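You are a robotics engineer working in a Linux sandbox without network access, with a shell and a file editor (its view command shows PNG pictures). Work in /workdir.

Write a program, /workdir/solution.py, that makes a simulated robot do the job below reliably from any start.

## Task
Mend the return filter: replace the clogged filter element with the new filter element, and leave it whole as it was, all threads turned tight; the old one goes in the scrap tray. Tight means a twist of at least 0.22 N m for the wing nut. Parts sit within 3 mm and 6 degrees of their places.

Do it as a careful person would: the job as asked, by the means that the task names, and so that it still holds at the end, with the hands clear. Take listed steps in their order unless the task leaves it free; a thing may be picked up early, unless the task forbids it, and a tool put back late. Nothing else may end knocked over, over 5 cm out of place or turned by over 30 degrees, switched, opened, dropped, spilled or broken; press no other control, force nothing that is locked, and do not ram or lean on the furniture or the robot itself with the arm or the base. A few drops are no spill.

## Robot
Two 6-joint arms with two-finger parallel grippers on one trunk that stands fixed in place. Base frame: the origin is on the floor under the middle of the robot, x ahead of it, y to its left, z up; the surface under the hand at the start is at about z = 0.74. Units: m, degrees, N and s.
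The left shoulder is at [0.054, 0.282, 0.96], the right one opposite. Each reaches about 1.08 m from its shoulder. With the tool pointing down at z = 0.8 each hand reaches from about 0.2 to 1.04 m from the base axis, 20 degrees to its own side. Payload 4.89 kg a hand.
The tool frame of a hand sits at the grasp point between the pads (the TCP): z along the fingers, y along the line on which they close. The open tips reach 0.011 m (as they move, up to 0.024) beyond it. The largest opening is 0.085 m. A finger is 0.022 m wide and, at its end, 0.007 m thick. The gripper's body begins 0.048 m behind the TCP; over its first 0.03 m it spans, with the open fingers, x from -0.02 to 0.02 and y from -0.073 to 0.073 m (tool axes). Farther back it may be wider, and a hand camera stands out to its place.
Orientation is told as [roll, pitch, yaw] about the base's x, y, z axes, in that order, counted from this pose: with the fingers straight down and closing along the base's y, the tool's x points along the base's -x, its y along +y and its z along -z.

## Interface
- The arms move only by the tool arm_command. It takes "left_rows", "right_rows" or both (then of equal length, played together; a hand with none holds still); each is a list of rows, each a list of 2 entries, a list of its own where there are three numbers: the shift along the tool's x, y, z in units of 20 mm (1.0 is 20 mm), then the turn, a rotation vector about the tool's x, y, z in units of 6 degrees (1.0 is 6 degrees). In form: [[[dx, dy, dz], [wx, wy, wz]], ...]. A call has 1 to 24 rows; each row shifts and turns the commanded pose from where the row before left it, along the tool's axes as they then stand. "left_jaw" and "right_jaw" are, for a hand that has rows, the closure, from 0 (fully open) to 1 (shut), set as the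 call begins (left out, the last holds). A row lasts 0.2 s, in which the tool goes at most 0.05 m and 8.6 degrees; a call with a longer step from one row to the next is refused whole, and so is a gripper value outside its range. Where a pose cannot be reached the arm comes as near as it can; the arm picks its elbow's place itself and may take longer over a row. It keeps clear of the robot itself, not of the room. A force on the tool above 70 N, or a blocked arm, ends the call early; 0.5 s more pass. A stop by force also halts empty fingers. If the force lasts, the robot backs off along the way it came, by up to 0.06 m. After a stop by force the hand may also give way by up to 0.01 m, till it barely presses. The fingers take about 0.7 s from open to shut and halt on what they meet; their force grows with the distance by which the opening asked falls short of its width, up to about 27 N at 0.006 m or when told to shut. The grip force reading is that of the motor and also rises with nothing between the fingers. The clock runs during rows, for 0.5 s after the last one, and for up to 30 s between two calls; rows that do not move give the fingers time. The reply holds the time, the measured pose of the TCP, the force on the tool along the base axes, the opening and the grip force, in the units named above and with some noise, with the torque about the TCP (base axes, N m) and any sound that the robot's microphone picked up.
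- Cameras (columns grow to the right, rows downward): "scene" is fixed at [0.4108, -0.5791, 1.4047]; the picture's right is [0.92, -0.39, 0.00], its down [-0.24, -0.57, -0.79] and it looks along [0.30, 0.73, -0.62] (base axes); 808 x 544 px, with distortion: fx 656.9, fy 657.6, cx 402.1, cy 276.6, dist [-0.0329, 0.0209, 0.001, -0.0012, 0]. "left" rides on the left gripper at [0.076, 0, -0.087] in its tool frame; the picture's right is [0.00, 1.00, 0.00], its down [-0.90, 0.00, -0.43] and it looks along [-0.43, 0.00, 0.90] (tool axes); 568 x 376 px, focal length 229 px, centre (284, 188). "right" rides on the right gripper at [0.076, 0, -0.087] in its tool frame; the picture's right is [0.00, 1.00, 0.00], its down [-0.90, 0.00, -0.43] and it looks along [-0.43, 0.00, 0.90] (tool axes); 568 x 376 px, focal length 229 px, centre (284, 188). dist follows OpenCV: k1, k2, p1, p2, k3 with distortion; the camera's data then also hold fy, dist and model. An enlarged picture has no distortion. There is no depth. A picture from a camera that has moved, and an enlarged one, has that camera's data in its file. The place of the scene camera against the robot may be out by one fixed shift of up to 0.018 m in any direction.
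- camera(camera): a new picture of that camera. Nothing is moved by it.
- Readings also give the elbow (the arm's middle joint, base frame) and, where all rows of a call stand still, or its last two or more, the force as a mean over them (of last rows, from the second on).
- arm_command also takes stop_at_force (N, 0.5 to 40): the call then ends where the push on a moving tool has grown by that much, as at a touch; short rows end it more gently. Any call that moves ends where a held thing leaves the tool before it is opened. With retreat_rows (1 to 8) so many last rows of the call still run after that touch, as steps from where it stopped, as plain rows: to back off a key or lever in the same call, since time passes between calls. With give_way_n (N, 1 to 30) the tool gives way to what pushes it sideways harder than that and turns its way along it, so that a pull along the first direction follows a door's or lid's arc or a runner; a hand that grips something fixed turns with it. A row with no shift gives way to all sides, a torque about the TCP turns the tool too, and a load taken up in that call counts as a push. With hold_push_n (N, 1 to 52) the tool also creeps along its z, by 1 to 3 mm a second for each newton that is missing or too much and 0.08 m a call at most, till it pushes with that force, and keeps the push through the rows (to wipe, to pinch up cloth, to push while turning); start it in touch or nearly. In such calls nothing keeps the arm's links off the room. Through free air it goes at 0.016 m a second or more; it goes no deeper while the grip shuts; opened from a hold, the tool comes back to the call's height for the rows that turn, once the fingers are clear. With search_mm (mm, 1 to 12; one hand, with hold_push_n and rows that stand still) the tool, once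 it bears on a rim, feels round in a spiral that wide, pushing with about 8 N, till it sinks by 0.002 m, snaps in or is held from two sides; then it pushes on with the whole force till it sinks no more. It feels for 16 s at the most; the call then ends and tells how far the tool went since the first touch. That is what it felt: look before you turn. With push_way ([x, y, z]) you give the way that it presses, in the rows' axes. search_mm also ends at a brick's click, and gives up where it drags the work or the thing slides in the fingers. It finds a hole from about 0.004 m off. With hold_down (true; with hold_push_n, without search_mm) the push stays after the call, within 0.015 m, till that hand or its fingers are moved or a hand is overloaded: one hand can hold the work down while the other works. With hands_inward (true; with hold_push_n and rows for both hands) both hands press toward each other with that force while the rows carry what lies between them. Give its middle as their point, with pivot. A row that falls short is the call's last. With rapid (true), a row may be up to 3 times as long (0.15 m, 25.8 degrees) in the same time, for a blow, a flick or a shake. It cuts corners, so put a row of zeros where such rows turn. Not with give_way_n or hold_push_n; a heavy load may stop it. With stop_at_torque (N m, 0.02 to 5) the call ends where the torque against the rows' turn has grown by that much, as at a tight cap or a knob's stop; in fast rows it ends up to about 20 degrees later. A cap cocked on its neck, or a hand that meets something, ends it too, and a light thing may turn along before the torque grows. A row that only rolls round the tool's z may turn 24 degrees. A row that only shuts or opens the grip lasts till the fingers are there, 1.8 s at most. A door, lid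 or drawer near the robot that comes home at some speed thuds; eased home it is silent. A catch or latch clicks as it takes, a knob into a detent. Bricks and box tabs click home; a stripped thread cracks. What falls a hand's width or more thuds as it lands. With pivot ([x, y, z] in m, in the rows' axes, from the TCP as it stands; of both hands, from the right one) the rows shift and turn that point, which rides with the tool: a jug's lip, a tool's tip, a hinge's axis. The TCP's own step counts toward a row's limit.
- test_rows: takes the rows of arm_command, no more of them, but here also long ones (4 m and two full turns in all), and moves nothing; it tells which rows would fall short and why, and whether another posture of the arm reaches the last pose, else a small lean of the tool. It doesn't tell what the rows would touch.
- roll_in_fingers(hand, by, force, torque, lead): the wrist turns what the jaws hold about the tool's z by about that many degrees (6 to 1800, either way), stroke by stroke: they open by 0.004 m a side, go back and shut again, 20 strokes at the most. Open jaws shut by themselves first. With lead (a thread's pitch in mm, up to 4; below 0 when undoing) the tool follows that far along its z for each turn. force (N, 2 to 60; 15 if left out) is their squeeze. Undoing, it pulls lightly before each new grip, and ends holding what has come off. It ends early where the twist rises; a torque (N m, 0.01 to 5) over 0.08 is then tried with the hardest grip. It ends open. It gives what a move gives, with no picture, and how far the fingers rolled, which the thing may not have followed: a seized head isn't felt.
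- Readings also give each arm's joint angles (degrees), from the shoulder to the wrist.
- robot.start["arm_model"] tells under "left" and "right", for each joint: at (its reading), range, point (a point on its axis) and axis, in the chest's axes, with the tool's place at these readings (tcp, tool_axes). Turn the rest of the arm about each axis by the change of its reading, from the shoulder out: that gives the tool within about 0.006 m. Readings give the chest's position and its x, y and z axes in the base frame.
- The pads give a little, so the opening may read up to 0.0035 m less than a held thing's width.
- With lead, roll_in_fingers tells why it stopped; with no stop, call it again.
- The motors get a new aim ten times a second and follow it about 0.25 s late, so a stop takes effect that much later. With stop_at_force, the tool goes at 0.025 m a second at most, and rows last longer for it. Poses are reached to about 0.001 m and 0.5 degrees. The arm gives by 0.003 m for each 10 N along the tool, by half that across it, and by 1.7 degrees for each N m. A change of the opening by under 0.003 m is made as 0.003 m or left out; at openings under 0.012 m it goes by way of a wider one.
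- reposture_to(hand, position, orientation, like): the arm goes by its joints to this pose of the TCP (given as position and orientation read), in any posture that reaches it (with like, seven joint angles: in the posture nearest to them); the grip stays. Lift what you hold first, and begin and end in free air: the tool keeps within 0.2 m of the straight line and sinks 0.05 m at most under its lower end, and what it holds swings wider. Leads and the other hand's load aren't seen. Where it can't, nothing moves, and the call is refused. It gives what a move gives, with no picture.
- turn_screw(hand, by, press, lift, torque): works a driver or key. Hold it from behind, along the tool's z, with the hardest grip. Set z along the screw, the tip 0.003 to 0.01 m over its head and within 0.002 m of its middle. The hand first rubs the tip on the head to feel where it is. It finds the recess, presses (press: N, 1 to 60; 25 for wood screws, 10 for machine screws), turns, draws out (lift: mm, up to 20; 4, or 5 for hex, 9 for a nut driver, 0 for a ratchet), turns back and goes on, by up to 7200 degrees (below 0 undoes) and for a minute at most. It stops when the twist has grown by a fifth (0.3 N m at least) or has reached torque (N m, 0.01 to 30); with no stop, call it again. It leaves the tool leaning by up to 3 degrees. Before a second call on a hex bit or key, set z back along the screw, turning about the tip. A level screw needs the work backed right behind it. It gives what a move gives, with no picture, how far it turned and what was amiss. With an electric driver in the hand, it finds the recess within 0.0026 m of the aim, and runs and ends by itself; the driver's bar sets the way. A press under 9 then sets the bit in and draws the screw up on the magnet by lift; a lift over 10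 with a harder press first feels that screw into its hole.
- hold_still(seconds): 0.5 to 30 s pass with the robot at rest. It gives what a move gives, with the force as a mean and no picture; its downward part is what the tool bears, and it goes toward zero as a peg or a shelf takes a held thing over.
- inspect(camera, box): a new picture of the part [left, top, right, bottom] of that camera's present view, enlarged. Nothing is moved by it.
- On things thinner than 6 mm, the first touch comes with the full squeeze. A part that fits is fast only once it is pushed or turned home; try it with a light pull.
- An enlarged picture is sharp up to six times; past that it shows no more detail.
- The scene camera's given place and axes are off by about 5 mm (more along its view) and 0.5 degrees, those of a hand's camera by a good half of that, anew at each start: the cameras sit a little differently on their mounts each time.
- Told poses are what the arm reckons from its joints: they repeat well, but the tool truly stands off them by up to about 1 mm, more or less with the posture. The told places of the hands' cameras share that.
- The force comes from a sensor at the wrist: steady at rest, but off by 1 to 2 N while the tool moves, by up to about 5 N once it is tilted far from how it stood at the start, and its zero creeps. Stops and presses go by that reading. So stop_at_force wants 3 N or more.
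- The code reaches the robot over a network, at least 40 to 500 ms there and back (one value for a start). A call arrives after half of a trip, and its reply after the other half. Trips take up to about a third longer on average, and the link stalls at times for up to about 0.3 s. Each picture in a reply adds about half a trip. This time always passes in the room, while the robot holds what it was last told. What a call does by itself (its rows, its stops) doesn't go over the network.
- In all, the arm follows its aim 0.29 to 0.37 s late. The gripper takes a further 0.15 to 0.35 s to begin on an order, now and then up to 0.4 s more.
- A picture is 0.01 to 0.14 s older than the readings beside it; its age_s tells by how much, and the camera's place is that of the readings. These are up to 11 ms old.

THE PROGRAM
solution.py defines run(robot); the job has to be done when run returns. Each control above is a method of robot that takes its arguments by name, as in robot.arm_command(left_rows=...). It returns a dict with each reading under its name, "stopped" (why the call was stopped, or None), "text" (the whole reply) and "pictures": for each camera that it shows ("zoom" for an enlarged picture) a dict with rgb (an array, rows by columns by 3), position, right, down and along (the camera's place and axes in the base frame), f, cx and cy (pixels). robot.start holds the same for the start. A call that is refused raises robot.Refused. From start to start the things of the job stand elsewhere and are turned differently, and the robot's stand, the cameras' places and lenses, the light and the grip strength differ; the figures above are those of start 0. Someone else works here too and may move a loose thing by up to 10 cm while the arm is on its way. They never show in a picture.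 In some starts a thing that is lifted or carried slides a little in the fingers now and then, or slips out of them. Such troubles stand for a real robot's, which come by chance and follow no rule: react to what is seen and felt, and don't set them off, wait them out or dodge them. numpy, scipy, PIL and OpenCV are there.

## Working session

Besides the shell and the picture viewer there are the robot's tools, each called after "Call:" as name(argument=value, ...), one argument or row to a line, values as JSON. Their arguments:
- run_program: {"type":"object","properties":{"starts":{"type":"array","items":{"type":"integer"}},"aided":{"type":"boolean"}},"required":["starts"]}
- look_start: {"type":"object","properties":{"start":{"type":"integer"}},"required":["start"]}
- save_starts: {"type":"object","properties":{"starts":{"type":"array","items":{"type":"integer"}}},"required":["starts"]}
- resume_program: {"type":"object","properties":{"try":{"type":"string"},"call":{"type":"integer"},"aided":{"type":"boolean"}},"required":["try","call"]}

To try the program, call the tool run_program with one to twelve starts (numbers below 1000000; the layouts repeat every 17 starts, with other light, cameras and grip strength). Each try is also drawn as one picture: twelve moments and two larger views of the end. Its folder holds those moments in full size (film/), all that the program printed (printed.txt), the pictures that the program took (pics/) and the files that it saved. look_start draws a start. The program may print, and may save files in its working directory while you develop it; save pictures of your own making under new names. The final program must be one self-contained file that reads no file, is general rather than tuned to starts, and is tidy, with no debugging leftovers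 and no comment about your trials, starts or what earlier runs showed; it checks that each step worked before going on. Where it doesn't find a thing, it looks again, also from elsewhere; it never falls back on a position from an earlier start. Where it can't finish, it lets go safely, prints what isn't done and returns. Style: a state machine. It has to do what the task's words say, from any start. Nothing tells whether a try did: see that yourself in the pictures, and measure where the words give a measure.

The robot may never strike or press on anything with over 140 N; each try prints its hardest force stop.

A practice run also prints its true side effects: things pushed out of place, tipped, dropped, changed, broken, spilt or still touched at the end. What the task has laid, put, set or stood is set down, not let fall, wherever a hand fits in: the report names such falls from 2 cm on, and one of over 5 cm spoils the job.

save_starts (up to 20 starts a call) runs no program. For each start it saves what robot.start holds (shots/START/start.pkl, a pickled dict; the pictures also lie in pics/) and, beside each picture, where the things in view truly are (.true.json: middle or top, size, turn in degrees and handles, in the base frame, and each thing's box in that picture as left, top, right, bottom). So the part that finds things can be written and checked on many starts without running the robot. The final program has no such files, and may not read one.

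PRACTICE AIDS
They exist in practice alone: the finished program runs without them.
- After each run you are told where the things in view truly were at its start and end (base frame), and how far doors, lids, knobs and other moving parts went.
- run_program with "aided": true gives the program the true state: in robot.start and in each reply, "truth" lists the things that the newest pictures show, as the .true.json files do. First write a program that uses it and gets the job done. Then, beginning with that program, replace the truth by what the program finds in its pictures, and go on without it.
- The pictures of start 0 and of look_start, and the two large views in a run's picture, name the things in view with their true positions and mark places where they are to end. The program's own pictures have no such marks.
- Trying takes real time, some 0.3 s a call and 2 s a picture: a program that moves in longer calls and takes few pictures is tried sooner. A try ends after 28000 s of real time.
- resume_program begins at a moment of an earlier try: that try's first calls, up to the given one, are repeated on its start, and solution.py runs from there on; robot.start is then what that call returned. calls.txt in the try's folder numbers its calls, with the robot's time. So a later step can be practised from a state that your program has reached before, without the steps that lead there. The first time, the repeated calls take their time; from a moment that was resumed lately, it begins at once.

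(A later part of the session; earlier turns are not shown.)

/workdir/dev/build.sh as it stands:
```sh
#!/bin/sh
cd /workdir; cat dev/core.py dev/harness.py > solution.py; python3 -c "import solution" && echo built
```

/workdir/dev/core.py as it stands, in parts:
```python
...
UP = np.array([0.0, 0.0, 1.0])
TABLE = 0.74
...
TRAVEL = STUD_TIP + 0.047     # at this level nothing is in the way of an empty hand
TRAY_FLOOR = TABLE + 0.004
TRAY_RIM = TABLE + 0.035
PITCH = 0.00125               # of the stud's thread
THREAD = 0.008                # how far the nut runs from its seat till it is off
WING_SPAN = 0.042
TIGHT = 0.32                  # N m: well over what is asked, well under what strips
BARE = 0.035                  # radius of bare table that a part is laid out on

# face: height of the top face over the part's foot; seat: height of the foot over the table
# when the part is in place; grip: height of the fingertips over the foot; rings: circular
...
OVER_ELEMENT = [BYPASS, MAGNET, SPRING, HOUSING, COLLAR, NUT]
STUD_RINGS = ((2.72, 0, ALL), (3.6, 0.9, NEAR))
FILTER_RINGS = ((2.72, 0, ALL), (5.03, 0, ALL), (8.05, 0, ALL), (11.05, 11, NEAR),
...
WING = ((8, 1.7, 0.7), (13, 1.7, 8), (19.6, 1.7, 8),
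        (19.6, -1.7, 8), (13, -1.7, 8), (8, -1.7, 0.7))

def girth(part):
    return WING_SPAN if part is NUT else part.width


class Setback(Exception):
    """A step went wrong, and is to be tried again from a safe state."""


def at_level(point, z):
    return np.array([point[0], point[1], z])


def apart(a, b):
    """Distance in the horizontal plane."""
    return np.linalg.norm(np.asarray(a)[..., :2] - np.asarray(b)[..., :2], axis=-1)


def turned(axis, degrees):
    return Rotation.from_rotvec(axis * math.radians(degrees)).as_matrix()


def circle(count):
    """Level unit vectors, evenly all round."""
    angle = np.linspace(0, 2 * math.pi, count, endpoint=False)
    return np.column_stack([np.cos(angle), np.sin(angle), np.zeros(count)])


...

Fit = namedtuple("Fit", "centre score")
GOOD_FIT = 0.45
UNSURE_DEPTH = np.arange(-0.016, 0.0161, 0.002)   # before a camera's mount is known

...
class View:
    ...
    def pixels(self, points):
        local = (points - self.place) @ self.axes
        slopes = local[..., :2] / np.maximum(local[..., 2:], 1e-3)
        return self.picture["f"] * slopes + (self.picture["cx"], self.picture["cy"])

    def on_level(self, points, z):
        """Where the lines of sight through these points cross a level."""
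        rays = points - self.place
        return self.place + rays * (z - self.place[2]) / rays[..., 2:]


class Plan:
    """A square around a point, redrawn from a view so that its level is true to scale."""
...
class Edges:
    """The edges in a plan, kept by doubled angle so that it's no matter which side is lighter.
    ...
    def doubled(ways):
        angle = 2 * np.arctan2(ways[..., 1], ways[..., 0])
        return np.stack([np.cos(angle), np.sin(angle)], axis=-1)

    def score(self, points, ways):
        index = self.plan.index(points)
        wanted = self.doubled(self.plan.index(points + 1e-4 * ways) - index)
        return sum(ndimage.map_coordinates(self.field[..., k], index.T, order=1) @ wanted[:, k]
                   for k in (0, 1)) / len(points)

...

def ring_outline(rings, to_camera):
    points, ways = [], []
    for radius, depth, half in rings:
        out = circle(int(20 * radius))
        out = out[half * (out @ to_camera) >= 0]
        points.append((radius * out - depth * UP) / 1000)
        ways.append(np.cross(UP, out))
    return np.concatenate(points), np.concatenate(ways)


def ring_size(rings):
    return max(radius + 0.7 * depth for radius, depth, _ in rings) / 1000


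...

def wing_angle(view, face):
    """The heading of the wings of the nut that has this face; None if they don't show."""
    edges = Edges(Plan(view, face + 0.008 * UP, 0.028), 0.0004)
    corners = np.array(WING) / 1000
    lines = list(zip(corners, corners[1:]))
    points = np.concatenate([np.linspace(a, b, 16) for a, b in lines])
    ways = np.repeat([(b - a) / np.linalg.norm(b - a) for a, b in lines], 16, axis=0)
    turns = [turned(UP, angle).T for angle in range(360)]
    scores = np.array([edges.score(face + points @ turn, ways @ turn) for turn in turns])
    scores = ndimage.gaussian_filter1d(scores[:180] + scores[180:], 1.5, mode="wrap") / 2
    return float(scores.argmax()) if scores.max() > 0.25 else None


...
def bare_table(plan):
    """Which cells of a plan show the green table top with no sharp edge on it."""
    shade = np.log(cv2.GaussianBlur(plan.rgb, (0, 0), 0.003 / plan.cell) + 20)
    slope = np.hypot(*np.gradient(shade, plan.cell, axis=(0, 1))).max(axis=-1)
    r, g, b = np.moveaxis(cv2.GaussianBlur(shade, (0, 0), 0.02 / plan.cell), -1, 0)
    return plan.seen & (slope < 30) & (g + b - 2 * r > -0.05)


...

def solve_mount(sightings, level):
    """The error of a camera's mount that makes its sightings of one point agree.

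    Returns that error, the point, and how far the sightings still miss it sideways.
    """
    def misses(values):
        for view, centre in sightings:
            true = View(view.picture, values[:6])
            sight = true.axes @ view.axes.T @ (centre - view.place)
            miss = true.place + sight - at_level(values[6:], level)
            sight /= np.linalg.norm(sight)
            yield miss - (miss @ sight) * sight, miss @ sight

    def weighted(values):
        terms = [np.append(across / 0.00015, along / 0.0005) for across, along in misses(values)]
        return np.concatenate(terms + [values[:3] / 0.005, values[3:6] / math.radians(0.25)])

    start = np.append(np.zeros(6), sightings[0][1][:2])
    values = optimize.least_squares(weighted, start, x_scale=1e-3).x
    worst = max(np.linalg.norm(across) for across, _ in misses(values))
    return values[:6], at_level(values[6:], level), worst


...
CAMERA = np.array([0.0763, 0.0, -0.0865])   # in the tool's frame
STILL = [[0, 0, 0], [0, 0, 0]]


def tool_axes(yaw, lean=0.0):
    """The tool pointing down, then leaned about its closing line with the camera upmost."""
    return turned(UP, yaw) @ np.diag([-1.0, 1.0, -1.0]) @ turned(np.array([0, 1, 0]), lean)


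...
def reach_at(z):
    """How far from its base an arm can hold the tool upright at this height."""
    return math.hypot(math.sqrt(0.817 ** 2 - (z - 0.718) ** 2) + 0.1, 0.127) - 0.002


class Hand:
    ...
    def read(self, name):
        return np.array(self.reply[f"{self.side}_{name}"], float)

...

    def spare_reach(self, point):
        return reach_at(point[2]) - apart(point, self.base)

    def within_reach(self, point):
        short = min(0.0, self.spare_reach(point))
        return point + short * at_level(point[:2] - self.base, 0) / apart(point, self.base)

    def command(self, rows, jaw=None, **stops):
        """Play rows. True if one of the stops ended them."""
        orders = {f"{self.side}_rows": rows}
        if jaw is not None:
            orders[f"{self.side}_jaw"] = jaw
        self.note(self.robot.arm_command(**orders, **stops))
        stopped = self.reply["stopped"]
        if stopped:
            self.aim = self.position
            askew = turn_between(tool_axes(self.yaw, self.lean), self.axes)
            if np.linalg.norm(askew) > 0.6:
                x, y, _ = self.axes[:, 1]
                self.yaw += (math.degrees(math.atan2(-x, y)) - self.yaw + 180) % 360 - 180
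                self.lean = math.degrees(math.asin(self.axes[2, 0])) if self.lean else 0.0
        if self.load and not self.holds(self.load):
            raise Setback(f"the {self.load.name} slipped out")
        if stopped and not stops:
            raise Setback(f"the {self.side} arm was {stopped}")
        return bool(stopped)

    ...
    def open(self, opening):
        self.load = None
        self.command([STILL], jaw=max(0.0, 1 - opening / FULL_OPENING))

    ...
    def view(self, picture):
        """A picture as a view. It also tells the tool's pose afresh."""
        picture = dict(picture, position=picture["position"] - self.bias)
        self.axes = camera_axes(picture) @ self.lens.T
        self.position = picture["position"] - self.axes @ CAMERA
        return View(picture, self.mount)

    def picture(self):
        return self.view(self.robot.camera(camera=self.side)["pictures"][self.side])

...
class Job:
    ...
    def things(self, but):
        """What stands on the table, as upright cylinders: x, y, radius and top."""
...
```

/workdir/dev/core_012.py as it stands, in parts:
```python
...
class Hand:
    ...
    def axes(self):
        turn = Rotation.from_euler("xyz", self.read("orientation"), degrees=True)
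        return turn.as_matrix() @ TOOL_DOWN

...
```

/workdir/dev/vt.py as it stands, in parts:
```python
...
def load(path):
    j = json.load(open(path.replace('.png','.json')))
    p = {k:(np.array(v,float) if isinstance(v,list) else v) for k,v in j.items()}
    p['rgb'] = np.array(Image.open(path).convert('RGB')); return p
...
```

```bash
cd /workdir; python3 - <<'E'
s=open('dev/core.py').read()
def rep(a,b,n=1):
    global s
    assert s.count(a)==n,(s.count(a),a)
    s=s.replace(a,b)
def cut(a,b,new):
    global s
    i=s.index(a); j=s.index(b,i); s=s[:i]+new+s[j:]

# ---- the work
rep("""TRAY_FLOOR = TABLE + 0.004
""","""LOOKOUT = TABLE + 0.305       # at this one it passes over the leaflet too
TRAY_FLOOR = TABLE + 0.004
""")
cut("# face: height of the top face","STUD_RINGS =",'''# width: between the pads; girth and height: over all; face: height of the top face over the
# part's foot; seat: height of the foot over the table when the part is in place; grip: height
# of the fingertips over the foot; rings: circular edges as (radius, depth under the face, half
# that shows), in millimetres.
Part = namedtuple("Part", "name width girth height face seat grip rings")
ALL, NEAR, FAR = 0, 1, -1
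OLD = Part("clogged filter element", 0.0446, 0.0446, 0.044, 0.044, 0.045, 0.029,
           ((21.88, 0, ALL), (22.3, 0.45, NEAR), (10.45, 0, ALL), (9.4, 1, FAR)))
NEW = OLD._replace(name="new filter element")
BYPASS = Part("bypass disc", 0.0422, 0.0422, 0.008, 0.008, 0.089, 0.0015,
              ((20.55, 0, ALL), (21.05, 0.5, NEAR), (5.65, 0, ALL), (4.4, 1.2, FAR)))
MAGNET = Part("magnet ring", 0.032, 0.032, 0.008, 0.008, 0.097, 0.0015,
              ((15.55, 0, ALL), (16, 0.5, NEAR), (5.6, 0, ALL), (4.5, 1.1, FAR)))
SPRING = Part("element spring", 0.018, 0.018, 0.012, 0.012, 0.105, 0.0015,
              ((7.7, 1.5, ALL), (6.1, 1.5, ALL), (7.6, 10.5, NEAR)))
HOUSING = Part("filter housing", 0.0588, 0.0588, 0.085, 0.085, 0.038, 0.053,
               ((28.1, 1.15, ALL), (4.47, 0, ALL)))
COLLAR = Part("sealing collar", 0.0228, 0.0228, 0.007, 0.007, 0.123, 0.0015,
              ((11.05, 0, ALL), (11.5, 0.45, NEAR), (5.15, 0, ALL), (4.35, 0.8, FAR)))
NUT = Part("wing nut", 0.017, 0.042, 0.019, 0.011, 0.130, 0.003,
           ((8.05, 0, ALL), (8.5, 0.5, NEAR), (5.03, 0, ALL), (4.2, 0.8, FAR)))
OVER_ELEMENT = [BYPASS, MAGNET, SPRING, HOUSING, COLLAR, NUT]
PARTS = {part.name: part for part in [OLD, NEW] + OVER_ELEMENT}
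''')
rep("WING_SPAN = 0.042\n","")
s=s.replace("WING_SPAN","NUT.girth")
cut("\n\ndef girth(part):","\n\nclass Setback",'''# The parts that can lie on their side: the hoops round each and the line of its flank, both as
# (radius, depth under the face), and how far round from the front that line shows.
ELEMENT_SIDE = (((22.3, 0.3), (22.3, 3), (22.3, 41), (22.3, 43.7)), ((22.1, 3), (22.1, 41)),
                (90, 24, 11))
SIDES = {
    OLD: ELEMENT_SIDE,
    NEW: ELEMENT_SIDE,
    SPRING: ([(8.5, depth) for depth in (0.7, 3.3, 6, 8.7, 11.3)], ((8.7, 0), (8.7, 12)), (90,)),
    HOUSING: (((28.1, 1), (29.5, 25.5), (29.5, 34), (29.4, 85)), ((29.6, 4), (29.6, 84)), (90,)),
    NUT: (((8.5, 0.2), (8.5, 10.8)),
          ((8, 9.5), (13.3, 7.5), (20.3, -1.5), (19.3, -8), (12.7, -8), (8, 0)), (90,)),
}
# The rings on the underside of those that aren't the same both ways up.
UNDERSIDES = {HOUSING: ((29.5, 0, ALL), (27.2, 0, ALL), (25.8, 1, ALL)), NUT: NUT.rings}
''')
import re
s=re.sub(r"girth\((\w+)\)",r"\1.girth",s)
rep("""def turned(axis, degrees):
    return Rotation.from_rotvec(axis * math.radians(degrees)).as_matrix()
""","""def heading(way):
    return math.degrees(math.atan2(way[1], way[0]))


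def turned(axis, degrees):
    return Rotation.from_rotvec(np.multiply(axis, math.radians(degrees))).as_matrix()
""")
rep("turned(np.array([0, 1, 0]), lean)","turned((0, 1, 0), lean)")

# ---- seeing
rep('''Fit = namedtuple("Fit", "centre score")
''','''Fit = namedtuple("Fit", "centre score")
Pose = namedtuple("Pose", "middle axis score")
''')
cut("    def score(self, points, ways):","def ring_outline",'''    def trace(self, points, ways):
        """An outline as it shows in the plan: its indices and doubled ways."""
        index = self.plan.index(points)
        return index, self.doubled(self.plan.index(points + 1e-4 * ways) - index)

    def score(self, points, ways):
        index, wanted = self.trace(points, ways)
        return sum(ndimage.map_coordinates(self.field[..., k], index.T, order=1) @ wanted[:, k]
                   for k in (0, 1)) / len(points)

    def scores(self, points, ways, centre, span):
        """The score of an outline, shifted from its centre to each cell within a span."""
        home = self.plan.index(centre)
        index, wanted = self.trace(centre + points, ways)
        cells = np.rint(index - home).astype(int)
        reach = np.abs(cells).max()
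        kernel = np.zeros((2 * reach + 1, 2 * reach + 1, 2), np.float32)
        np.add.at(kernel, tuple((cells + reach).T), wanted / len(points))
        scores = sum(cv2.filter2D(self.field[..., k], -1, kernel[..., k],
                                  borderType=cv2.BORDER_CONSTANT) for k in (0, 1))
        scores[apart(self.plan.points, self.plan.point(home)) > span] = -1
        return scores


''')
rep('''def ring_size(rings):''','''def line_outline(*lines):
    """The outline along lines that are given by their corners, in millimetres."""
    pieces = [np.linspace(a, b, 2 + int(math.dist(a, b) / 0.7)) / 1000
              for corners in lines for a, b in zip(corners, corners[1:])]
    ways = np.concatenate([np.diff(piece, axis=0) for piece in pieces])
    points = np.concatenate([piece[:-1] for piece in pieces]) + ways / 2
    return points, ways / np.linalg.norm(ways, axis=1, keepdims=True)


def side_outline(part, to_camera):
    hoops, flank, flank_angles = SIDES[part]

    def point(radius, depth, angle):
        angle = math.radians(angle + heading(to_camera))
        return radius * math.cos(angle), radius * math.sin(angle), -depth

    return line_outline(*([point(*hoop, angle) for angle in range(-65, 66, 13)] for hoop in hoops),
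                        *([point(*corner, side * angle) for corner in flank]
                          for angle in flank_angles for side in (1, -1)))


def ring_size(rings):''')
rep('''    corners = np.array(WING) / 1000
    lines = list(zip(corners, corners[1:]))
    points = np.concatenate([np.linspace(a, b, 16) for a, b in lines])
    ways = np.repeat([(b - a) / np.linalg.norm(b - a) for a, b in lines], 16, axis=0)
''','''    points, ways = line_outline(WING)
''')
rep('''def wing_angle(view, face):''','''def postures(part, to_camera, highest):
    """The ways a part may rest: its middle's level, its axis, and its outline around that."""
    face = (part.face - part.height / 2) * UP
    points, ways = ring_outline(part.rings, to_camera)
    for foot in np.arange(TABLE, highest + 0.001, 0.003):
        yield foot + part.height / 2, UP, points + face, ways
    if part in UNDERSIDES:
        points, ways = ring_outline(UNDERSIDES[part], to_camera)
        yield TABLE + part.height / 2, -UP, points + part.height / 2 * UP, ways
    if part in SIDES:
        for angle in range(0, 360 if part in UNDERSIDES else 180, 5):
            turn = turned(UP, angle) @ turned((0, 1, 0), 90)
            points, ways = side_outline(part, turn.T @ (UP if part is NUT else to_camera))
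            yield TABLE + part.width / 2, turn[:, 2], (points + face) @ turn.T, ways @ turn.T


def pose_window(view, part, track, span):
    """The middle and radius of what a view has to show of a part within a span of a track."""
    ends = view.on_level(track, track[0, 2])
    size = math.hypot(part.height, part.girth) / 2
    return ends.mean(axis=0), apart(*ends) / 2 + span + 1.4 * size + 0.003


def fit_pose(view, part, track, span, taken):
    """The likeliest pose of a part whose middle is near a track, and not at a taken place.

    The track is a piece of a line of sight: where the middle is if the part stands on the
    table, and where it is if the part stands as high as it may.
    """
    tolerance = 0.0004 + part.girth / 120
    plan = Plan(view, *pose_window(view, part, track, span), 0.6 * tolerance)
    edges, low, way = Edges(plan, tolerance), track[0], track[1] - track[0]
    best = Pose(low, UP, 0.0)
    for z, axis, points, ways in postures(part, view.place - low, TABLE + way[2]):
        scores = edges.scores(points, ways, low + way * (z - low[2]) / way[2], span)
        peak = plan.point(np.unravel_index(scores.argmax(), scores.shape))
        pose = Pose(view.on_level(peak, z), axis, scores.max())
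        if pose.score > best.score and all(apart(pose.middle, foot) > 0.012 for foot in taken):
            best = pose
    return best


def wing_angle(view, face):''')
rep('''def solve_mount(sightings, level):''','''def odd_places(view, spots, things):
    """Where a view shows something small on the table, other than the known things."""
    plan = Plan(view, at_level(view.place, TABLE), 0.5, 0.002)
    hull, known = np.zeros((2, *plan.seen.shape), np.uint8)

    def cover(mask, points):
        cv2.fillConvexPoly(mask, cv2.convexHull(plan.index(points)[:, ::-1].astype(np.int32)), 1)

    cover(hull, spots)
    for x, y, radius, top in things:
        cover(known, np.concatenate([(x, y, z) + (radius + 0.01) * circle(16)
                                     for z in (TABLE, top)]))
    table = ndimage.distance_transform_edt(1 - hull) * plan.cell < BARE - 0.005
    above_fingers = view.pixels(plan.points)[..., 1] < 1.08 * view.picture["cy"]
    odd = plan.seen & above_fingers & table & (known == 0) & ~bare_table(plan)
    labels, count = ndimage.label(ndimage.binary_closing(odd, iterations=2))
    blobs = [np.argwhere(labels == label + 1) for label in range(count)]
    return [plan.point(blob.mean(axis=0)) for blob in blobs
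            if 0.01 < math.sqrt(len(blob)) * plan.cell < 0.15]


def solve_mount(sightings, level):''')

# ---- moving
rep('''STILL = [[0, 0, 0], [0, 0, 0]]
''','''STILL = [[0, 0, 0], [0, 0, 0]]
ACROSS = 0.27                               # how far a hand may go to the other one's side
''')
cut("    def spare_reach(self, point):","    def command(",'''    def spare_reach(self, point):
        return min(reach_at(point[2]) - apart(point, self.base), ACROSS + self.outward * point[1])

    def within_reach(self, point):
        point = point - (0, self.outward * min(0.0, ACROSS + self.outward * point[1]), 0)
        short = min(0.0, self.spare_reach(point))
        return point + short * at_level(point[:2] - self.base, 0) / apart(point, self.base)

    def nearest_yaw(self, yaw):
        """That yaw, give or take whole turns, as nearly as the wrist can roll to it here."""
        middle = self.yaw - self.read("joint angles")[-1]
        return middle + np.clip((yaw - middle + 180) % 360 - 180, -168, 168)

''')
rep('''                x, y, _ = self.axes[:, 1]
                self.yaw += (math.degrees(math.atan2(-x, y)) - self.yaw + 180) % 360 - 180
''','''                self.yaw += (heading(self.axes[:, 1]) - self.yaw + 90) % 360 - 180
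''')
open('dev/core.py','w').write(s)
E
grep -n "lying\|locate\|is_on_stud\|note_if\|old_foot\|VANTAGES\|scan(" dev/core.py; python3 - <<'E'
import pickle
st=pickle.load(open('/workdir/shots/0/start.pkl','rb')); print([k for k in st]); print(st['arm_model']['left']['range'], st['arm_model']['right']['range'], st['arm_model']['left']['axis'][-1], st['arm_model']['right']['axis'][-1])
E
```

```text
620:VANTAGES = ((0.07, 0, 0), (-0.07, 0, 0.1), (0, 0.14, 0.06), (0, -0.14, 0.06), (-0.2, 0, 0.1))
641:        self.lying = {}                   # the foot of each part on the table
642:        self.old_foot = None
688:                filters += self.scan(hand, view, FILTER_RINGS, at_level(middle, STUD_TIP), 0.5)
689:                elements += self.scan(hand, view, NEW.rings, at_level(middle, TABLE + NEW.face), 0.5)
698:        self.lying[NEW] = at_level(max(elements, key=lambda fit: fit.score).centre, TABLE)
757:        self.locate(hand, OLD)
758:        self.note_if_scrapped()
819:            self.lying[part] = lost_at
820:            if apart(lost_at, self.stud) < 0.03 and self.is_on_stud(hand, part):
821:                del self.lying[part]
824:                self.locate(hand, part)
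825:                self.note_if_scrapped()
877:                   for part, foot in {**feet, **self.lying}.items() if part is not but]
934:    def scan(hand, view, rings, around, span, taken=()):
944:    def locate(self, hand, part):
946:        face = self.lying[part] + part.face * UP
947:        taken = [foot for other, foot in self.lying.items() if other is not part] + [self.stud]
949:            taken.append(self.old_foot)
950:        for x, y, higher in VANTAGES:
955:                fits = self.scan(hand, hand.zoom(face, span), part.rings, face, span, taken)
959:            self.lying[part] = at_level(fit.centre, self.lying[part][2])
974:        for x, y, higher in VANTAGES:
985:    def is_on_stud(self, hand, part):
990:    def note_if_scrapped(self):
991:        if OLD in self.lying and apart(self.lying[OLD], self.tray) < 0.045:
992:            self.old_foot, self.scrapped = self.lying.pop(OLD), True
1005:                grasp = self.lying[part] + 0.07 * UP
1016:        self.locate(hand, part)
1017:        foot = self.lying[part]
1035:        del self.lying[part]
1086:        for other, foot in self.lying.items():
1114:        self.lying[part] = at_level(hand.position + hand.hold, spot[2])
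['stopped', 'text', 'clock', 'left_position', 'left_orientation', 'left_ft_force', 'left_ft_torque', 'left_opening', 'left_grasp_force', 'left_joint angles', 'left_elbow', 'right_position', 'right_orientation', 'right_ft_force', 'right_ft_torque', 'right_opening', 'right_grasp_force', 'right_joint angles', 'right_elbow', 'chest position', 'chest axes', 'pictures', 'arm_model']
[[-170.0, 170.0], [-95.0, 112.0], [0.0, 0.0], [2.0, 164.0], [-66.0, 273.0], [-170.0, 170.0], [-175.0, 175.0]] [[-170.0, 170.0], [-95.0, 112.0], [0.0, 0.0], [2.0, 164.0], [-66.0, 273.0], [-170.0, 170.0], [-175.0, 175.0]] [-0.0001, 0.0003, 1.0] [-0.0011, 0.0001, -1.0]
```

```bash
cd /workdir && wc -l dev/core.py dev/core_014.py dev/harness.py dev/drop.py && sed -n 1,520p dev/core.py
```

```text
  1219 dev/core.py
  1110 dev/core_014.py
    82 dev/harness.py
    82 dev/drop.py
  2493 total
"""Mend the return filter.

The filter is a stack of round parts on an upright stud, held by a wing nut. The nearer arm
undoes the nut, lays the parts out on the table, puts the clogged element in the scrap tray
and builds the stack up again around the new one. The other arm helps with what is out of
reach. Parts are found in the hand cameras' pictures by their circular edges.

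Lengths are in metres, angles in degrees and places in the base frame, unless noted.
"""

import math
from collections import namedtuple
from enum import Enum, auto

import cv2
import numpy as np
from scipy import ndimage, optimize
from scipy.spatial.transform import Rotation

# ---------------------------------------------------------------- the work

UP = np.array([0.0, 0.0, 1.0])
TABLE = 0.74
STUD_TIP = TABLE + 0.141
HEAD_TOP = TABLE + 0.045
TRAVEL = STUD_TIP + 0.047     # at this level nothing is in the way of an empty hand
LOOKOUT = TABLE + 0.305       # at this one it passes over the leaflet too
TRAY_FLOOR = TABLE + 0.004
TRAY_RIM = TABLE + 0.035
PITCH = 0.00125               # of the stud's thread
THREAD = 0.008                # how far the nut runs from its seat till it is off
TIGHT = 0.32                  # N m: well over what is asked, well under what strips
BARE = 0.035                  # radius of bare table that a part is laid out on

# width: between the pads; girth and height: over all; face: height of the top face over the
# part's foot; seat: height of the foot over the table when the part is in place; grip: height
# of the fingertips over the foot; rings: circular edges as (radius, depth under the face, half
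# that shows), in millimetres.
Part = namedtuple("Part", "name width girth height face seat grip rings")
ALL, NEAR, FAR = 0, 1, -1
OLD = Part("clogged filter element", 0.0446, 0.0446, 0.044, 0.044, 0.045, 0.029,
           ((21.88, 0, ALL), (22.3, 0.45, NEAR), (10.45, 0, ALL), (9.4, 1, FAR)))
NEW = OLD._replace(name="new filter element")
BYPASS = Part("bypass disc", 0.0422, 0.0422, 0.008, 0.008, 0.089, 0.0015,
              ((20.55, 0, ALL), (21.05, 0.5, NEAR), (5.65, 0, ALL), (4.4, 1.2, FAR)))
MAGNET = Part("magnet ring", 0.032, 0.032, 0.008, 0.008, 0.097, 0.0015,
              ((15.55, 0, ALL), (16, 0.5, NEAR), (5.6, 0, ALL), (4.5, 1.1, FAR)))
SPRING = Part("element spring", 0.018, 0.018, 0.012, 0.012, 0.105, 0.0015,
              ((7.7, 1.5, ALL), (6.1, 1.5, ALL), (7.6, 10.5, NEAR)))
HOUSING = Part("filter housing", 0.0588, 0.0588, 0.085, 0.085, 0.038, 0.053,
               ((28.1, 1.15, ALL), (4.47, 0, ALL)))
COLLAR = Part("sealing collar", 0.0228, 0.0228, 0.007, 0.007, 0.123, 0.0015,
              ((11.05, 0, ALL), (11.5, 0.45, NEAR), (5.15, 0, ALL), (4.35, 0.8, FAR)))
NUT = Part("wing nut", 0.017, 0.042, 0.019, 0.011, 0.130, 0.003,
           ((8.05, 0, ALL), (8.5, 0.5, NEAR), (5.03, 0, ALL), (4.2, 0.8, FAR)))
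OVER_ELEMENT = [BYPASS, MAGNET, SPRING, HOUSING, COLLAR, NUT]
PARTS = {part.name: part for part in [OLD, NEW] + OVER_ELEMENT}
STUD_RINGS = ((2.72, 0, ALL), (3.6, 0.9, NEAR))
FILTER_RINGS = ((2.72, 0, ALL), (5.03, 0, ALL), (8.05, 0, ALL), (11.05, 11, NEAR),
                (28.1, 19.15, ALL))
# One wing's upper edge, from the hub out and back, in millimetres from the hub's face.
WING = ((8, 1.7, 0.7), (13, 1.7, 8), (19.6, 1.7, 8),
        (19.6, -1.7, 8), (13, -1.7, 8), (8, -1.7, 0.7))
# The parts that can lie on their side: the hoops round each and the line of its flank, both as
# (radius, depth under the face), and how far round from the front that line shows.
ELEMENT_SIDE = (((22.3, 0.3), (22.3, 3), (22.3, 41), (22.3, 43.7)), ((22.1, 3), (22.1, 41)),
                (90, 24, 11))
SIDES = {
    OLD: ELEMENT_SIDE,
    NEW: ELEMENT_SIDE,
    SPRING: ([(8.5, depth) for depth in (0.7, 3.3, 6, 8.7, 11.3)], ((8.7, 0), (8.7, 12)), (90,)),
    HOUSING: (((28.1, 1), (29.5, 25.5), (29.5, 34), (29.4, 85)), ((29.6, 4), (29.6, 84)), (90,)),
    NUT: (((8.5, 0.2), (8.5, 10.8)),
          ((8, 9.5), (13.3, 7.5), (20.3, -1.5), (19.3, -8), (12.7, -8), (8, 0)), (90,)),
}
# The rings on the underside of those that aren't the same both ways up.
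UNDERSIDES = {HOUSING: ((29.5, 0, ALL), (27.2, 0, ALL), (25.8, 1, ALL)), NUT: NUT.rings}


class Setback(Exception):
    """A step went wrong, and is to be tried again from a safe state."""


def at_level(point, z):
    return np.array([point[0], point[1], z])


def apart(a, b):
    """Distance in the horizontal plane."""
    return np.linalg.norm(np.asarray(a)[..., :2] - np.asarray(b)[..., :2], axis=-1)


def heading(way):
    return math.degrees(math.atan2(way[1], way[0]))


def turned(axis, degrees):
    return Rotation.from_rotvec(np.multiply(axis, math.radians(degrees))).as_matrix()


def circle(count):
    """Level unit vectors, evenly all round."""
    angle = np.linspace(0, 2 * math.pi, count, endpoint=False)
    return np.column_stack([np.cos(angle), np.sin(angle), np.zeros(count)])


def half_turn_near(angle, wanted):
    """The angle, give or take half turns, that lies nearest to the wanted one."""
    return wanted + (angle - wanted + 90) % 180 - 90


# ---------------------------------------------------------------- seeing

Fit = namedtuple("Fit", "centre score")
Pose = namedtuple("Pose", "middle axis score")
GOOD_FIT = 0.45
UNSURE_DEPTH = np.arange(-0.016, 0.0161, 0.002)   # before a camera's mount is known


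def camera_axes(picture):
    return np.column_stack([picture[key] for key in ("right", "down", "along")])


class View:
    """A picture with its camera's pose, corrected by the error of the camera's mount."""

    def __init__(self, picture, mount):
        axes = camera_axes(picture)
        self.picture = picture
        self.place = picture["position"] + axes @ mount[:3]
        self.axes = axes @ Rotation.from_rotvec(mount[3:]).as_matrix()

    def pixels(self, points):
        local = (points - self.place) @ self.axes
        slopes = local[..., :2] / np.maximum(local[..., 2:], 1e-3)
        return self.picture["f"] * slopes + (self.picture["cx"], self.picture["cy"])

    def on_level(self, points, z):
        """Where the lines of sight through these points cross a level."""
        rays = points - self.place
        return self.place + rays * (z - self.place[2]) / rays[..., 2:]


class Plan:
    """A square around a point, redrawn from a view so that its level is true to scale."""

    def __init__(self, view, centre, half, cell=None):
        self.view, self.centre = view, centre
        pixel = (centre - view.place) @ view.axes[:, 2] / view.picture["f"]
        self.cell = cell or max(pixel, half / 350)
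        self.middle = int(half / self.cell)
        self.points = self.point(np.moveaxis(np.indices((2 * self.middle + 1,) * 2), 0, -1))
        rgb = view.picture["rgb"]
        pixels = (view.pixels(self.points) - 0.5).astype(np.float32)
        self.rgb = cv2.remap(rgb, pixels, None, cv2.INTER_CUBIC,
                             borderMode=cv2.BORDER_REPLICATE).astype(np.float32)
        self.seen = np.all((pixels >= 0) & (pixels <= np.array(rgb.shape[1::-1]) - 1), axis=-1)

    def point(self, index):
        flat = (np.asarray(index) - self.middle) * self.cell
        return self.centre + flat @ np.eye(2, 3)

    def index(self, points):
        flat = (self.view.on_level(points, self.centre[2]) - self.centre)[..., :2]
        return flat / self.cell + self.middle


class Edges:
    """The edges in a plan, kept by doubled angle so that it's no matter which side is lighter.

    An outline is a pair of arrays: points, and the ways that it runs there. Its score is
    the share of it that lies along edges.
    """

    def __init__(self, plan, tolerance):
        self.plan = plan
        smooth = cv2.GaussianBlur(plan.rgb, (0, 0), 1.0)
        slopes = [cv2.Sobel(smooth, cv2.CV_32F, *order) for order in ((1, 0), (0, 1))]
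        channel = np.argmax(np.hypot(*slopes), axis=-1)[..., None]
        dy, dx = (8 * np.take_along_axis(slope, channel, -1)[..., 0] for slope in slopes)
        grain = 16 + (np.median(np.hypot(dy, dx)[plan.seen]) if plan.seen.any() else 0)
        thin = cv2.Canny(dy.astype(np.int16), dx.astype(np.int16), 1.6 * grain, 3 * grain,
                         L2gradient=True)
        field = -self.doubled(np.dstack([dx, dy])) * ((thin > 0) & plan.seen)[..., None]
        blur = max(1.0, tolerance / plan.cell)
        self.field = cv2.GaussianBlur(field, (0, 0), blur) * blur * math.sqrt(2 * math.pi)

    @staticmethod
    def doubled(ways):
        angle = 2 * np.arctan2(ways[..., 1], ways[..., 0])
        return np.stack([np.cos(angle), np.sin(angle)], axis=-1)

    def trace(self, points, ways):
        """An outline as it shows in the plan: its indices and doubled ways."""
        index = self.plan.index(points)
        return index, self.doubled(self.plan.index(points + 1e-4 * ways) - index)

    def score(self, points, ways):
        index, wanted = self.trace(points, ways)
        return sum(ndimage.map_coordinates(self.field[..., k], index.T, order=1) @ wanted[:, k]
                   for k in (0, 1)) / len(points)

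    def scores(self, points, ways, centre, span):
        """The score of an outline, shifted from its centre to each cell within a span."""
        home = self.plan.index(centre)
        index, wanted = self.trace(centre + points, ways)
        cells = np.rint(index - home).astype(int)
        reach = np.abs(cells).max()
        kernel = np.zeros((2 * reach + 1, 2 * reach + 1, 2), np.float32)
        np.add.at(kernel, tuple((cells + reach).T), wanted / len(points))
        scores = sum(cv2.filter2D(self.field[..., k], -1, kernel[..., k],
                                  borderType=cv2.BORDER_CONSTANT) for k in (0, 1))
        scores[apart(self.plan.points, self.plan.point(home)) > span] = -1
        return scores


def ring_outline(rings, to_camera):
    points, ways = [], []
    for radius, depth, half in rings:
        out = circle(int(20 * radius))
        out = out[half * (out @ to_camera) >= 0]
        points.append((radius * out - depth * UP) / 1000)
        ways.append(np.cross(UP, out))
    return np.concatenate(points), np.concatenate(ways)


def line_outline(*lines):
    """The outline along lines that are given by their corners, in millimetres."""
    pieces = [np.linspace(a, b, 2 + int(math.dist(a, b) / 0.7)) / 1000
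              for corners in lines for a, b in zip(corners, corners[1:])]
    ways = np.concatenate([np.diff(piece, axis=0) for piece in pieces])
    points = np.concatenate([piece[:-1] for piece in pieces]) + ways / 2
    return points, ways / np.linalg.norm(ways, axis=1, keepdims=True)


def side_outline(part, to_camera):
    hoops, flank, flank_angles = SIDES[part]

    def point(radius, depth, angle):
        angle = math.radians(angle + heading(to_camera))
        return radius * math.cos(angle), radius * math.sin(angle), -depth

    return line_outline(*([point(*hoop, angle) for angle in range(-65, 66, 13)] for hoop in hoops),
                        *([point(*corner, side * angle) for corner in flank]
                          for angle in flank_angles for side in (1, -1)))


def ring_size(rings):
    return max(radius + 0.7 * depth for radius, depth, _ in rings) / 1000


def fit_rings(view, rings, guess, span, drops=(0.0,)):
    """Find a face near a guess. With several drops under that, its height is free."""
    plan = Plan(view, guess, ring_size(rings) + span + 1.3 * np.abs(drops).max() + 0.003)
    edges = Edges(plan, 0.00015)
    points, ways = ring_outline(rings, view.place - guess)
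    best, start = -math.inf, guess
    for drop in drops:
        scores = edges.scores(points, ways, guess - drop * UP, span)
        if scores.max() > best:
            best = scores.max()
            peak = plan.point(np.unravel_index(scores.argmax(), scores.shape))
            start = view.on_level(peak, guess[2] - drop)
    sight = (start - view.place) / (start - view.place)[2]
    moves = plan.cell * np.array([(1, 0, 0), (0, 1, 0), 5 * sight][:2 + (len(drops) > 1)])
    result = optimize.minimize(
        lambda steps: -edges.score(start + steps @ moves + points, ways), np.zeros(len(moves)),
        method="Nelder-Mead", options={"xatol": 0.05, "fatol": 1e-4,
                                       "initial_simplex": np.eye(len(moves) + 1, len(moves), -1)})
    return Fit(start + result.x @ moves, -result.fun)


def likely_places(view, rings, around, span):
    """A few places on a level where a face's outer edge may be, the likeliest first."""
    depth = max(rings)[1] / 1000
    rings = [(radius, 0, ALL) for radius, deep, half in rings
             if half == ALL and abs(deep / 1000 - depth) < 0.002]
    around = around - depth * UP
    plan = Plan(view, around, span + ring_size(rings), min(0.001, span / 250))
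    scores = Edges(plan, 1.2 * plan.cell).scores(*ring_outline(rings, UP), around, span)
    places = []
    while len(places) < 4 and scores.max() > 0.35:
        place = plan.point(np.unravel_index(scores.argmax(), scores.shape))
        scores[apart(plan.points, place) < 0.015] = -1
        places.append(place + depth * UP)
    return places


def postures(part, to_camera, highest):
    """The ways a part may rest: its middle's level, its axis, and its outline around that."""
    face = (part.face - part.height / 2) * UP
    points, ways = ring_outline(part.rings, to_camera)
    for foot in np.arange(TABLE, highest + 0.001, 0.003):
        yield foot + part.height / 2, UP, points + face, ways
    if part in UNDERSIDES:
        points, ways = ring_outline(UNDERSIDES[part], to_camera)
        yield TABLE + part.height / 2, -UP, points + part.height / 2 * UP, ways
    if part in SIDES:
        for angle in range(0, 360 if part in UNDERSIDES else 180, 5):
            turn = turned(UP, angle) @ turned((0, 1, 0), 90)
            points, ways = side_outline(part, turn.T @ (UP if part is NUT else to_camera))
            yield TABLE + part.width / 2, turn[:, 2], (points + face) @ turn.T, ways @ turn.T


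def pose_window(view, part, track, span):
    """The middle and radius of what a view has to show of a part within a span of a track."""
    ends = view.on_level(track, track[0, 2])
    size = math.hypot(part.height, part.girth) / 2
    return ends.mean(axis=0), apart(*ends) / 2 + span + 1.4 * size + 0.003


def fit_pose(view, part, track, span, taken):
    """The likeliest pose of a part whose middle is near a track, and not at a taken place.

    The track is a piece of a line of sight: where the middle is if the part stands on the
    table, and where it is if the part stands as high as it may.
    """
    tolerance = 0.0004 + part.girth / 120
    plan = Plan(view, *pose_window(view, part, track, span), 0.6 * tolerance)
    edges, low, way = Edges(plan, tolerance), track[0], track[1] - track[0]
    best = Pose(low, UP, 0.0)
    for z, axis, points, ways in postures(part, view.place - low, TABLE + way[2]):
        scores = edges.scores(points, ways, low + way * (z - low[2]) / way[2], span)
        peak = plan.point(np.unravel_index(scores.argmax(), scores.shape))
        pose = Pose(view.on_level(peak, z), axis, scores.max())
        if pose.score > best.score and all(apart(pose.middle, foot) > 0.012 for foot in taken):
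            best = pose
    return best


def wing_angle(view, face):
    """The heading of the wings of the nut that has this face; None if they don't show."""
    edges = Edges(Plan(view, face + 0.008 * UP, 0.028), 0.0004)
    points, ways = line_outline(WING)
    turns = [turned(UP, angle).T for angle in range(360)]
    scores = np.array([edges.score(face + points @ turn, ways @ turn) for turn in turns])
    scores = ndimage.gaussian_filter1d(scores[:180] + scores[180:], 1.5, mode="wrap") / 2
    return float(scores.argmax()) if scores.max() > 0.25 else None


def find_tray(view, around, span):
    """The middle of the red tray's floor; None if it doesn't show."""
    plan = Plan(view, at_level(around, TRAY_RIM), span, 0.002)
    r, g, b = np.moveaxis(plan.rgb, -1, 0)
    red = plan.seen & (r > 1.5 * np.maximum(g, b) + 10) & (g - b < 0.25 * (r - b))
    labels, count = ndimage.label(ndimage.binary_opening(red))
    if not count:
        return None
    cells = np.argwhere(labels == 1 + np.bincount(labels.ravel())[1:].argmax())
    middle, sides, _ = cv2.minAreaRect(cells.astype(np.float32))
    if not 0.095 < min(sides) * plan.cell <= max(sides) * plan.cell < 0.155:
        return None
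    return at_level(plan.point(middle), TRAY_FLOOR)


def bare_table(plan):
    """Which cells of a plan show the green table top with no sharp edge on it."""
    shade = np.log(cv2.GaussianBlur(plan.rgb, (0, 0), 0.003 / plan.cell) + 20)
    slope = np.hypot(*np.gradient(shade, plan.cell, axis=(0, 1))).max(axis=-1)
    r, g, b = np.moveaxis(cv2.GaussianBlur(shade, (0, 0), 0.02 / plan.cell), -1, 0)
    return plan.seen & (slope < 30) & (g + b - 2 * r > -0.05)


def open_spots(views):
    """The spots of the table that one of the views shows with bare table all round."""
    plans = [Plan(view, np.array([0.7, 0.0, TABLE]), 0.6, 0.002) for view in views]
    room = np.max([ndimage.distance_transform_edt(np.pad(bare_table(plan), 1))[1:-1, 1:-1]
                   for plan in plans], axis=0) * plans[0].cell
    labels, _ = ndimage.label(room > BARE)
    table = labels == 1 + np.bincount(labels.ravel(), minlength=2)[1:].argmax()
    return plans[0].points[::5, ::5][table[::5, ::5]]


def odd_places(view, spots, things):
    """Where a view shows something small on the table, other than the known things."""
    plan = Plan(view, at_level(view.place, TABLE), 0.5, 0.002)
    hull, known = np.zeros((2, *plan.seen.shape), np.uint8)

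    def cover(mask, points):
        cv2.fillConvexPoly(mask, cv2.convexHull(plan.index(points)[:, ::-1].astype(np.int32)), 1)

    cover(hull, spots)
    for x, y, radius, top in things:
        cover(known, np.concatenate([(x, y, z) + (radius + 0.01) * circle(16)
                                     for z in (TABLE, top)]))
    table = ndimage.distance_transform_edt(1 - hull) * plan.cell < BARE - 0.005
    above_fingers = view.pixels(plan.points)[..., 1] < 1.08 * view.picture["cy"]
    odd = plan.seen & above_fingers & table & (known == 0) & ~bare_table(plan)
    labels, count = ndimage.label(ndimage.binary_closing(odd, iterations=2))
    blobs = [np.argwhere(labels == label + 1) for label in range(count)]
    return [plan.point(blob.mean(axis=0)) for blob in blobs
            if 0.01 < math.sqrt(len(blob)) * plan.cell < 0.15]


def solve_mount(sightings, level):
    """The error of a camera's mount that makes its sightings of one point agree.

    Returns that error, the point, and how far the sightings still miss it sideways.
    """
    def misses(values):
        for view, centre in sightings:
            true = View(view.picture, values[:6])
            sight = true.axes @ view.axes.T @ (centre - view.place)
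            miss = true.place + sight - at_level(values[6:], level)
            sight /= np.linalg.norm(sight)
            yield miss - (miss @ sight) * sight, miss @ sight

    def weighted(values):
        terms = [np.append(across / 0.00015, along / 0.0005) for across, along in misses(values)]
        return np.concatenate(terms + [values[:3] / 0.005, values[3:6] / math.radians(0.25)])

    start = np.append(np.zeros(6), sightings[0][1][:2])
    values = optimize.least_squares(weighted, start, x_scale=1e-3).x
    worst = max(np.linalg.norm(across) for across, _ in misses(values))
    return values[:6], at_level(values[6:], level), worst


# ---------------------------------------------------------------- moving

FULL_OPENING = 0.085
CAMERA = np.array([0.0763, 0.0, -0.0865])   # in the tool's frame
STILL = [[0, 0, 0], [0, 0, 0]]
ACROSS = 0.27                               # how far a hand may go to the other one's side


def tool_axes(yaw, lean=0.0):
    """The tool pointing down, then leaned about its closing line with the camera upmost."""
    return turned(UP, yaw) @ np.diag([-1.0, 1.0, -1.0]) @ turned((0, 1, 0), lean)


def turn_between(axes, other):
    return Rotation.from_matrix(axes.T @ other).as_rotvec(degrees=True)


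def finger_length(opening):
    """How far the fingertips stand beyond the TCP at an opening."""
    return math.sqrt(0.0575 ** 2 - (opening / 2 - 0.0055) ** 2) - 0.033


def reach_at(z):
    """How far from its base an arm can hold the tool upright at this height."""
    return math.hypot(math.sqrt(0.817 ** 2 - (z - 0.718) ** 2) + 0.1, 0.127) - 0.002


class Hand:
    """One arm with its gripper and camera."""

    def __init__(self, robot, side):
        self.robot, self.side = robot, side
        self.base = np.array(robot.start["arm_model"][side]["point"][0][:2])
        self.outward = np.sign(self.base[1])
        self.note(robot.start)
        self.aim = self.position              # where the arm would stand but for its play
        self.yaw, self.lean = self.read("orientation")[2], 0.0
        self.load = None                      # the loose part in the fingers
        self.held = None                      # that part's foot, in the tool's frame
        self.sighted = None                   # where its face showed then, in the tool's frame
        picture = robot.start["pictures"][side]
        self.lens = self.axes.T @ camera_axes(picture)
        self.bias = picture["position"] - self.position - self.axes @ CAMERA
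        self.mount, self.calibrated = np.zeros(6), False
        self.first_view = self.view(picture)

    def note(self, reply):
        self.reply = reply
        self.position = self.read("position")
        turn = Rotation.from_euler("xyz", self.read("orientation"), degrees=True)
        self.axes = turn.as_matrix() @ tool_axes(0)

    def read(self, name):
        return np.array(self.reply[f"{self.side}_{name}"], float)

    @property
    def hold(self):
        """From the TCP to the load's foot."""
        return self.axes @ self.held

    def spare_reach(self, point):
        return min(reach_at(point[2]) - apart(point, self.base), ACROSS + self.outward * point[1])

    def within_reach(self, point):
        point = point - (0, self.outward * min(0.0, ACROSS + self.outward * point[1]), 0)
        short = min(0.0, self.spare_reach(point))
        return point + short * at_level(point[:2] - self.base, 0) / apart(point, self.base)

    def nearest_yaw(self, yaw):
        """That yaw, give or take whole turns, as nearly as the wrist can roll to it here."""
        middle = self.yaw - self.read("joint angles")[-1]
        return middle + np.clip((yaw - middle + 180) % 360 - 180, -168, 168)

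    def command(self, rows, jaw=None, **stops):
        """Play rows. True if one of the stops ended them."""
        orders = {f"{self.side}_rows": rows}
        if jaw is not None:
            orders[f"{self.side}_jaw"] = jaw
        self.note(self.robot.arm_command(**orders, **stops))
        stopped = self.reply["stopped"]
        if stopped:
            self.aim = self.position
            askew = turn_between(tool_axes(self.yaw, self.lean), self.axes)
            if np.linalg.norm(askew) > 0.6:
                self.yaw += (heading(self.axes[:, 1]) - self.yaw + 90) % 360 - 180
                self.lean = math.degrees(math.asin(self.axes[2, 0])) if self.lean else 0.0
        if self.load and not self.holds(self.load):
            raise Setback(f"the {self.load.name} slipped out")
        if stopped and not stops:
            raise Setback(f"the {self.side} arm was {stopped}")
        return bool(stopped)

    def move(self, target, yaw=None, lean=None, step=0.035, turn_step=22.5, **stops):
        """Go straight to a point, keeping within reach. True if a stop ended the move."""
        start = np.append(self.aim, (self.yaw, self.lean))
        end = np.append(target, (self.yaw if yaw is None else yaw,
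                                 self.lean if lean is None else lean))
        length, turn = np.linalg.norm((end - start)[:3]), np.linalg.norm((end - start)[3:])
        if apart(start, end) > 0.005 or start[4] or end[4]:
            turn_step = min(turn_step, 8.0)
        poses = np.linspace(start, end, 1 + math.ceil(max(1, length / step, turn / turn_step)))
        path = [self.aim] + [self.within_reach(pose[:3]) for pose in poses[1:]]
        tools = [tool_axes(*pose[3:]) for pose in poses]
```

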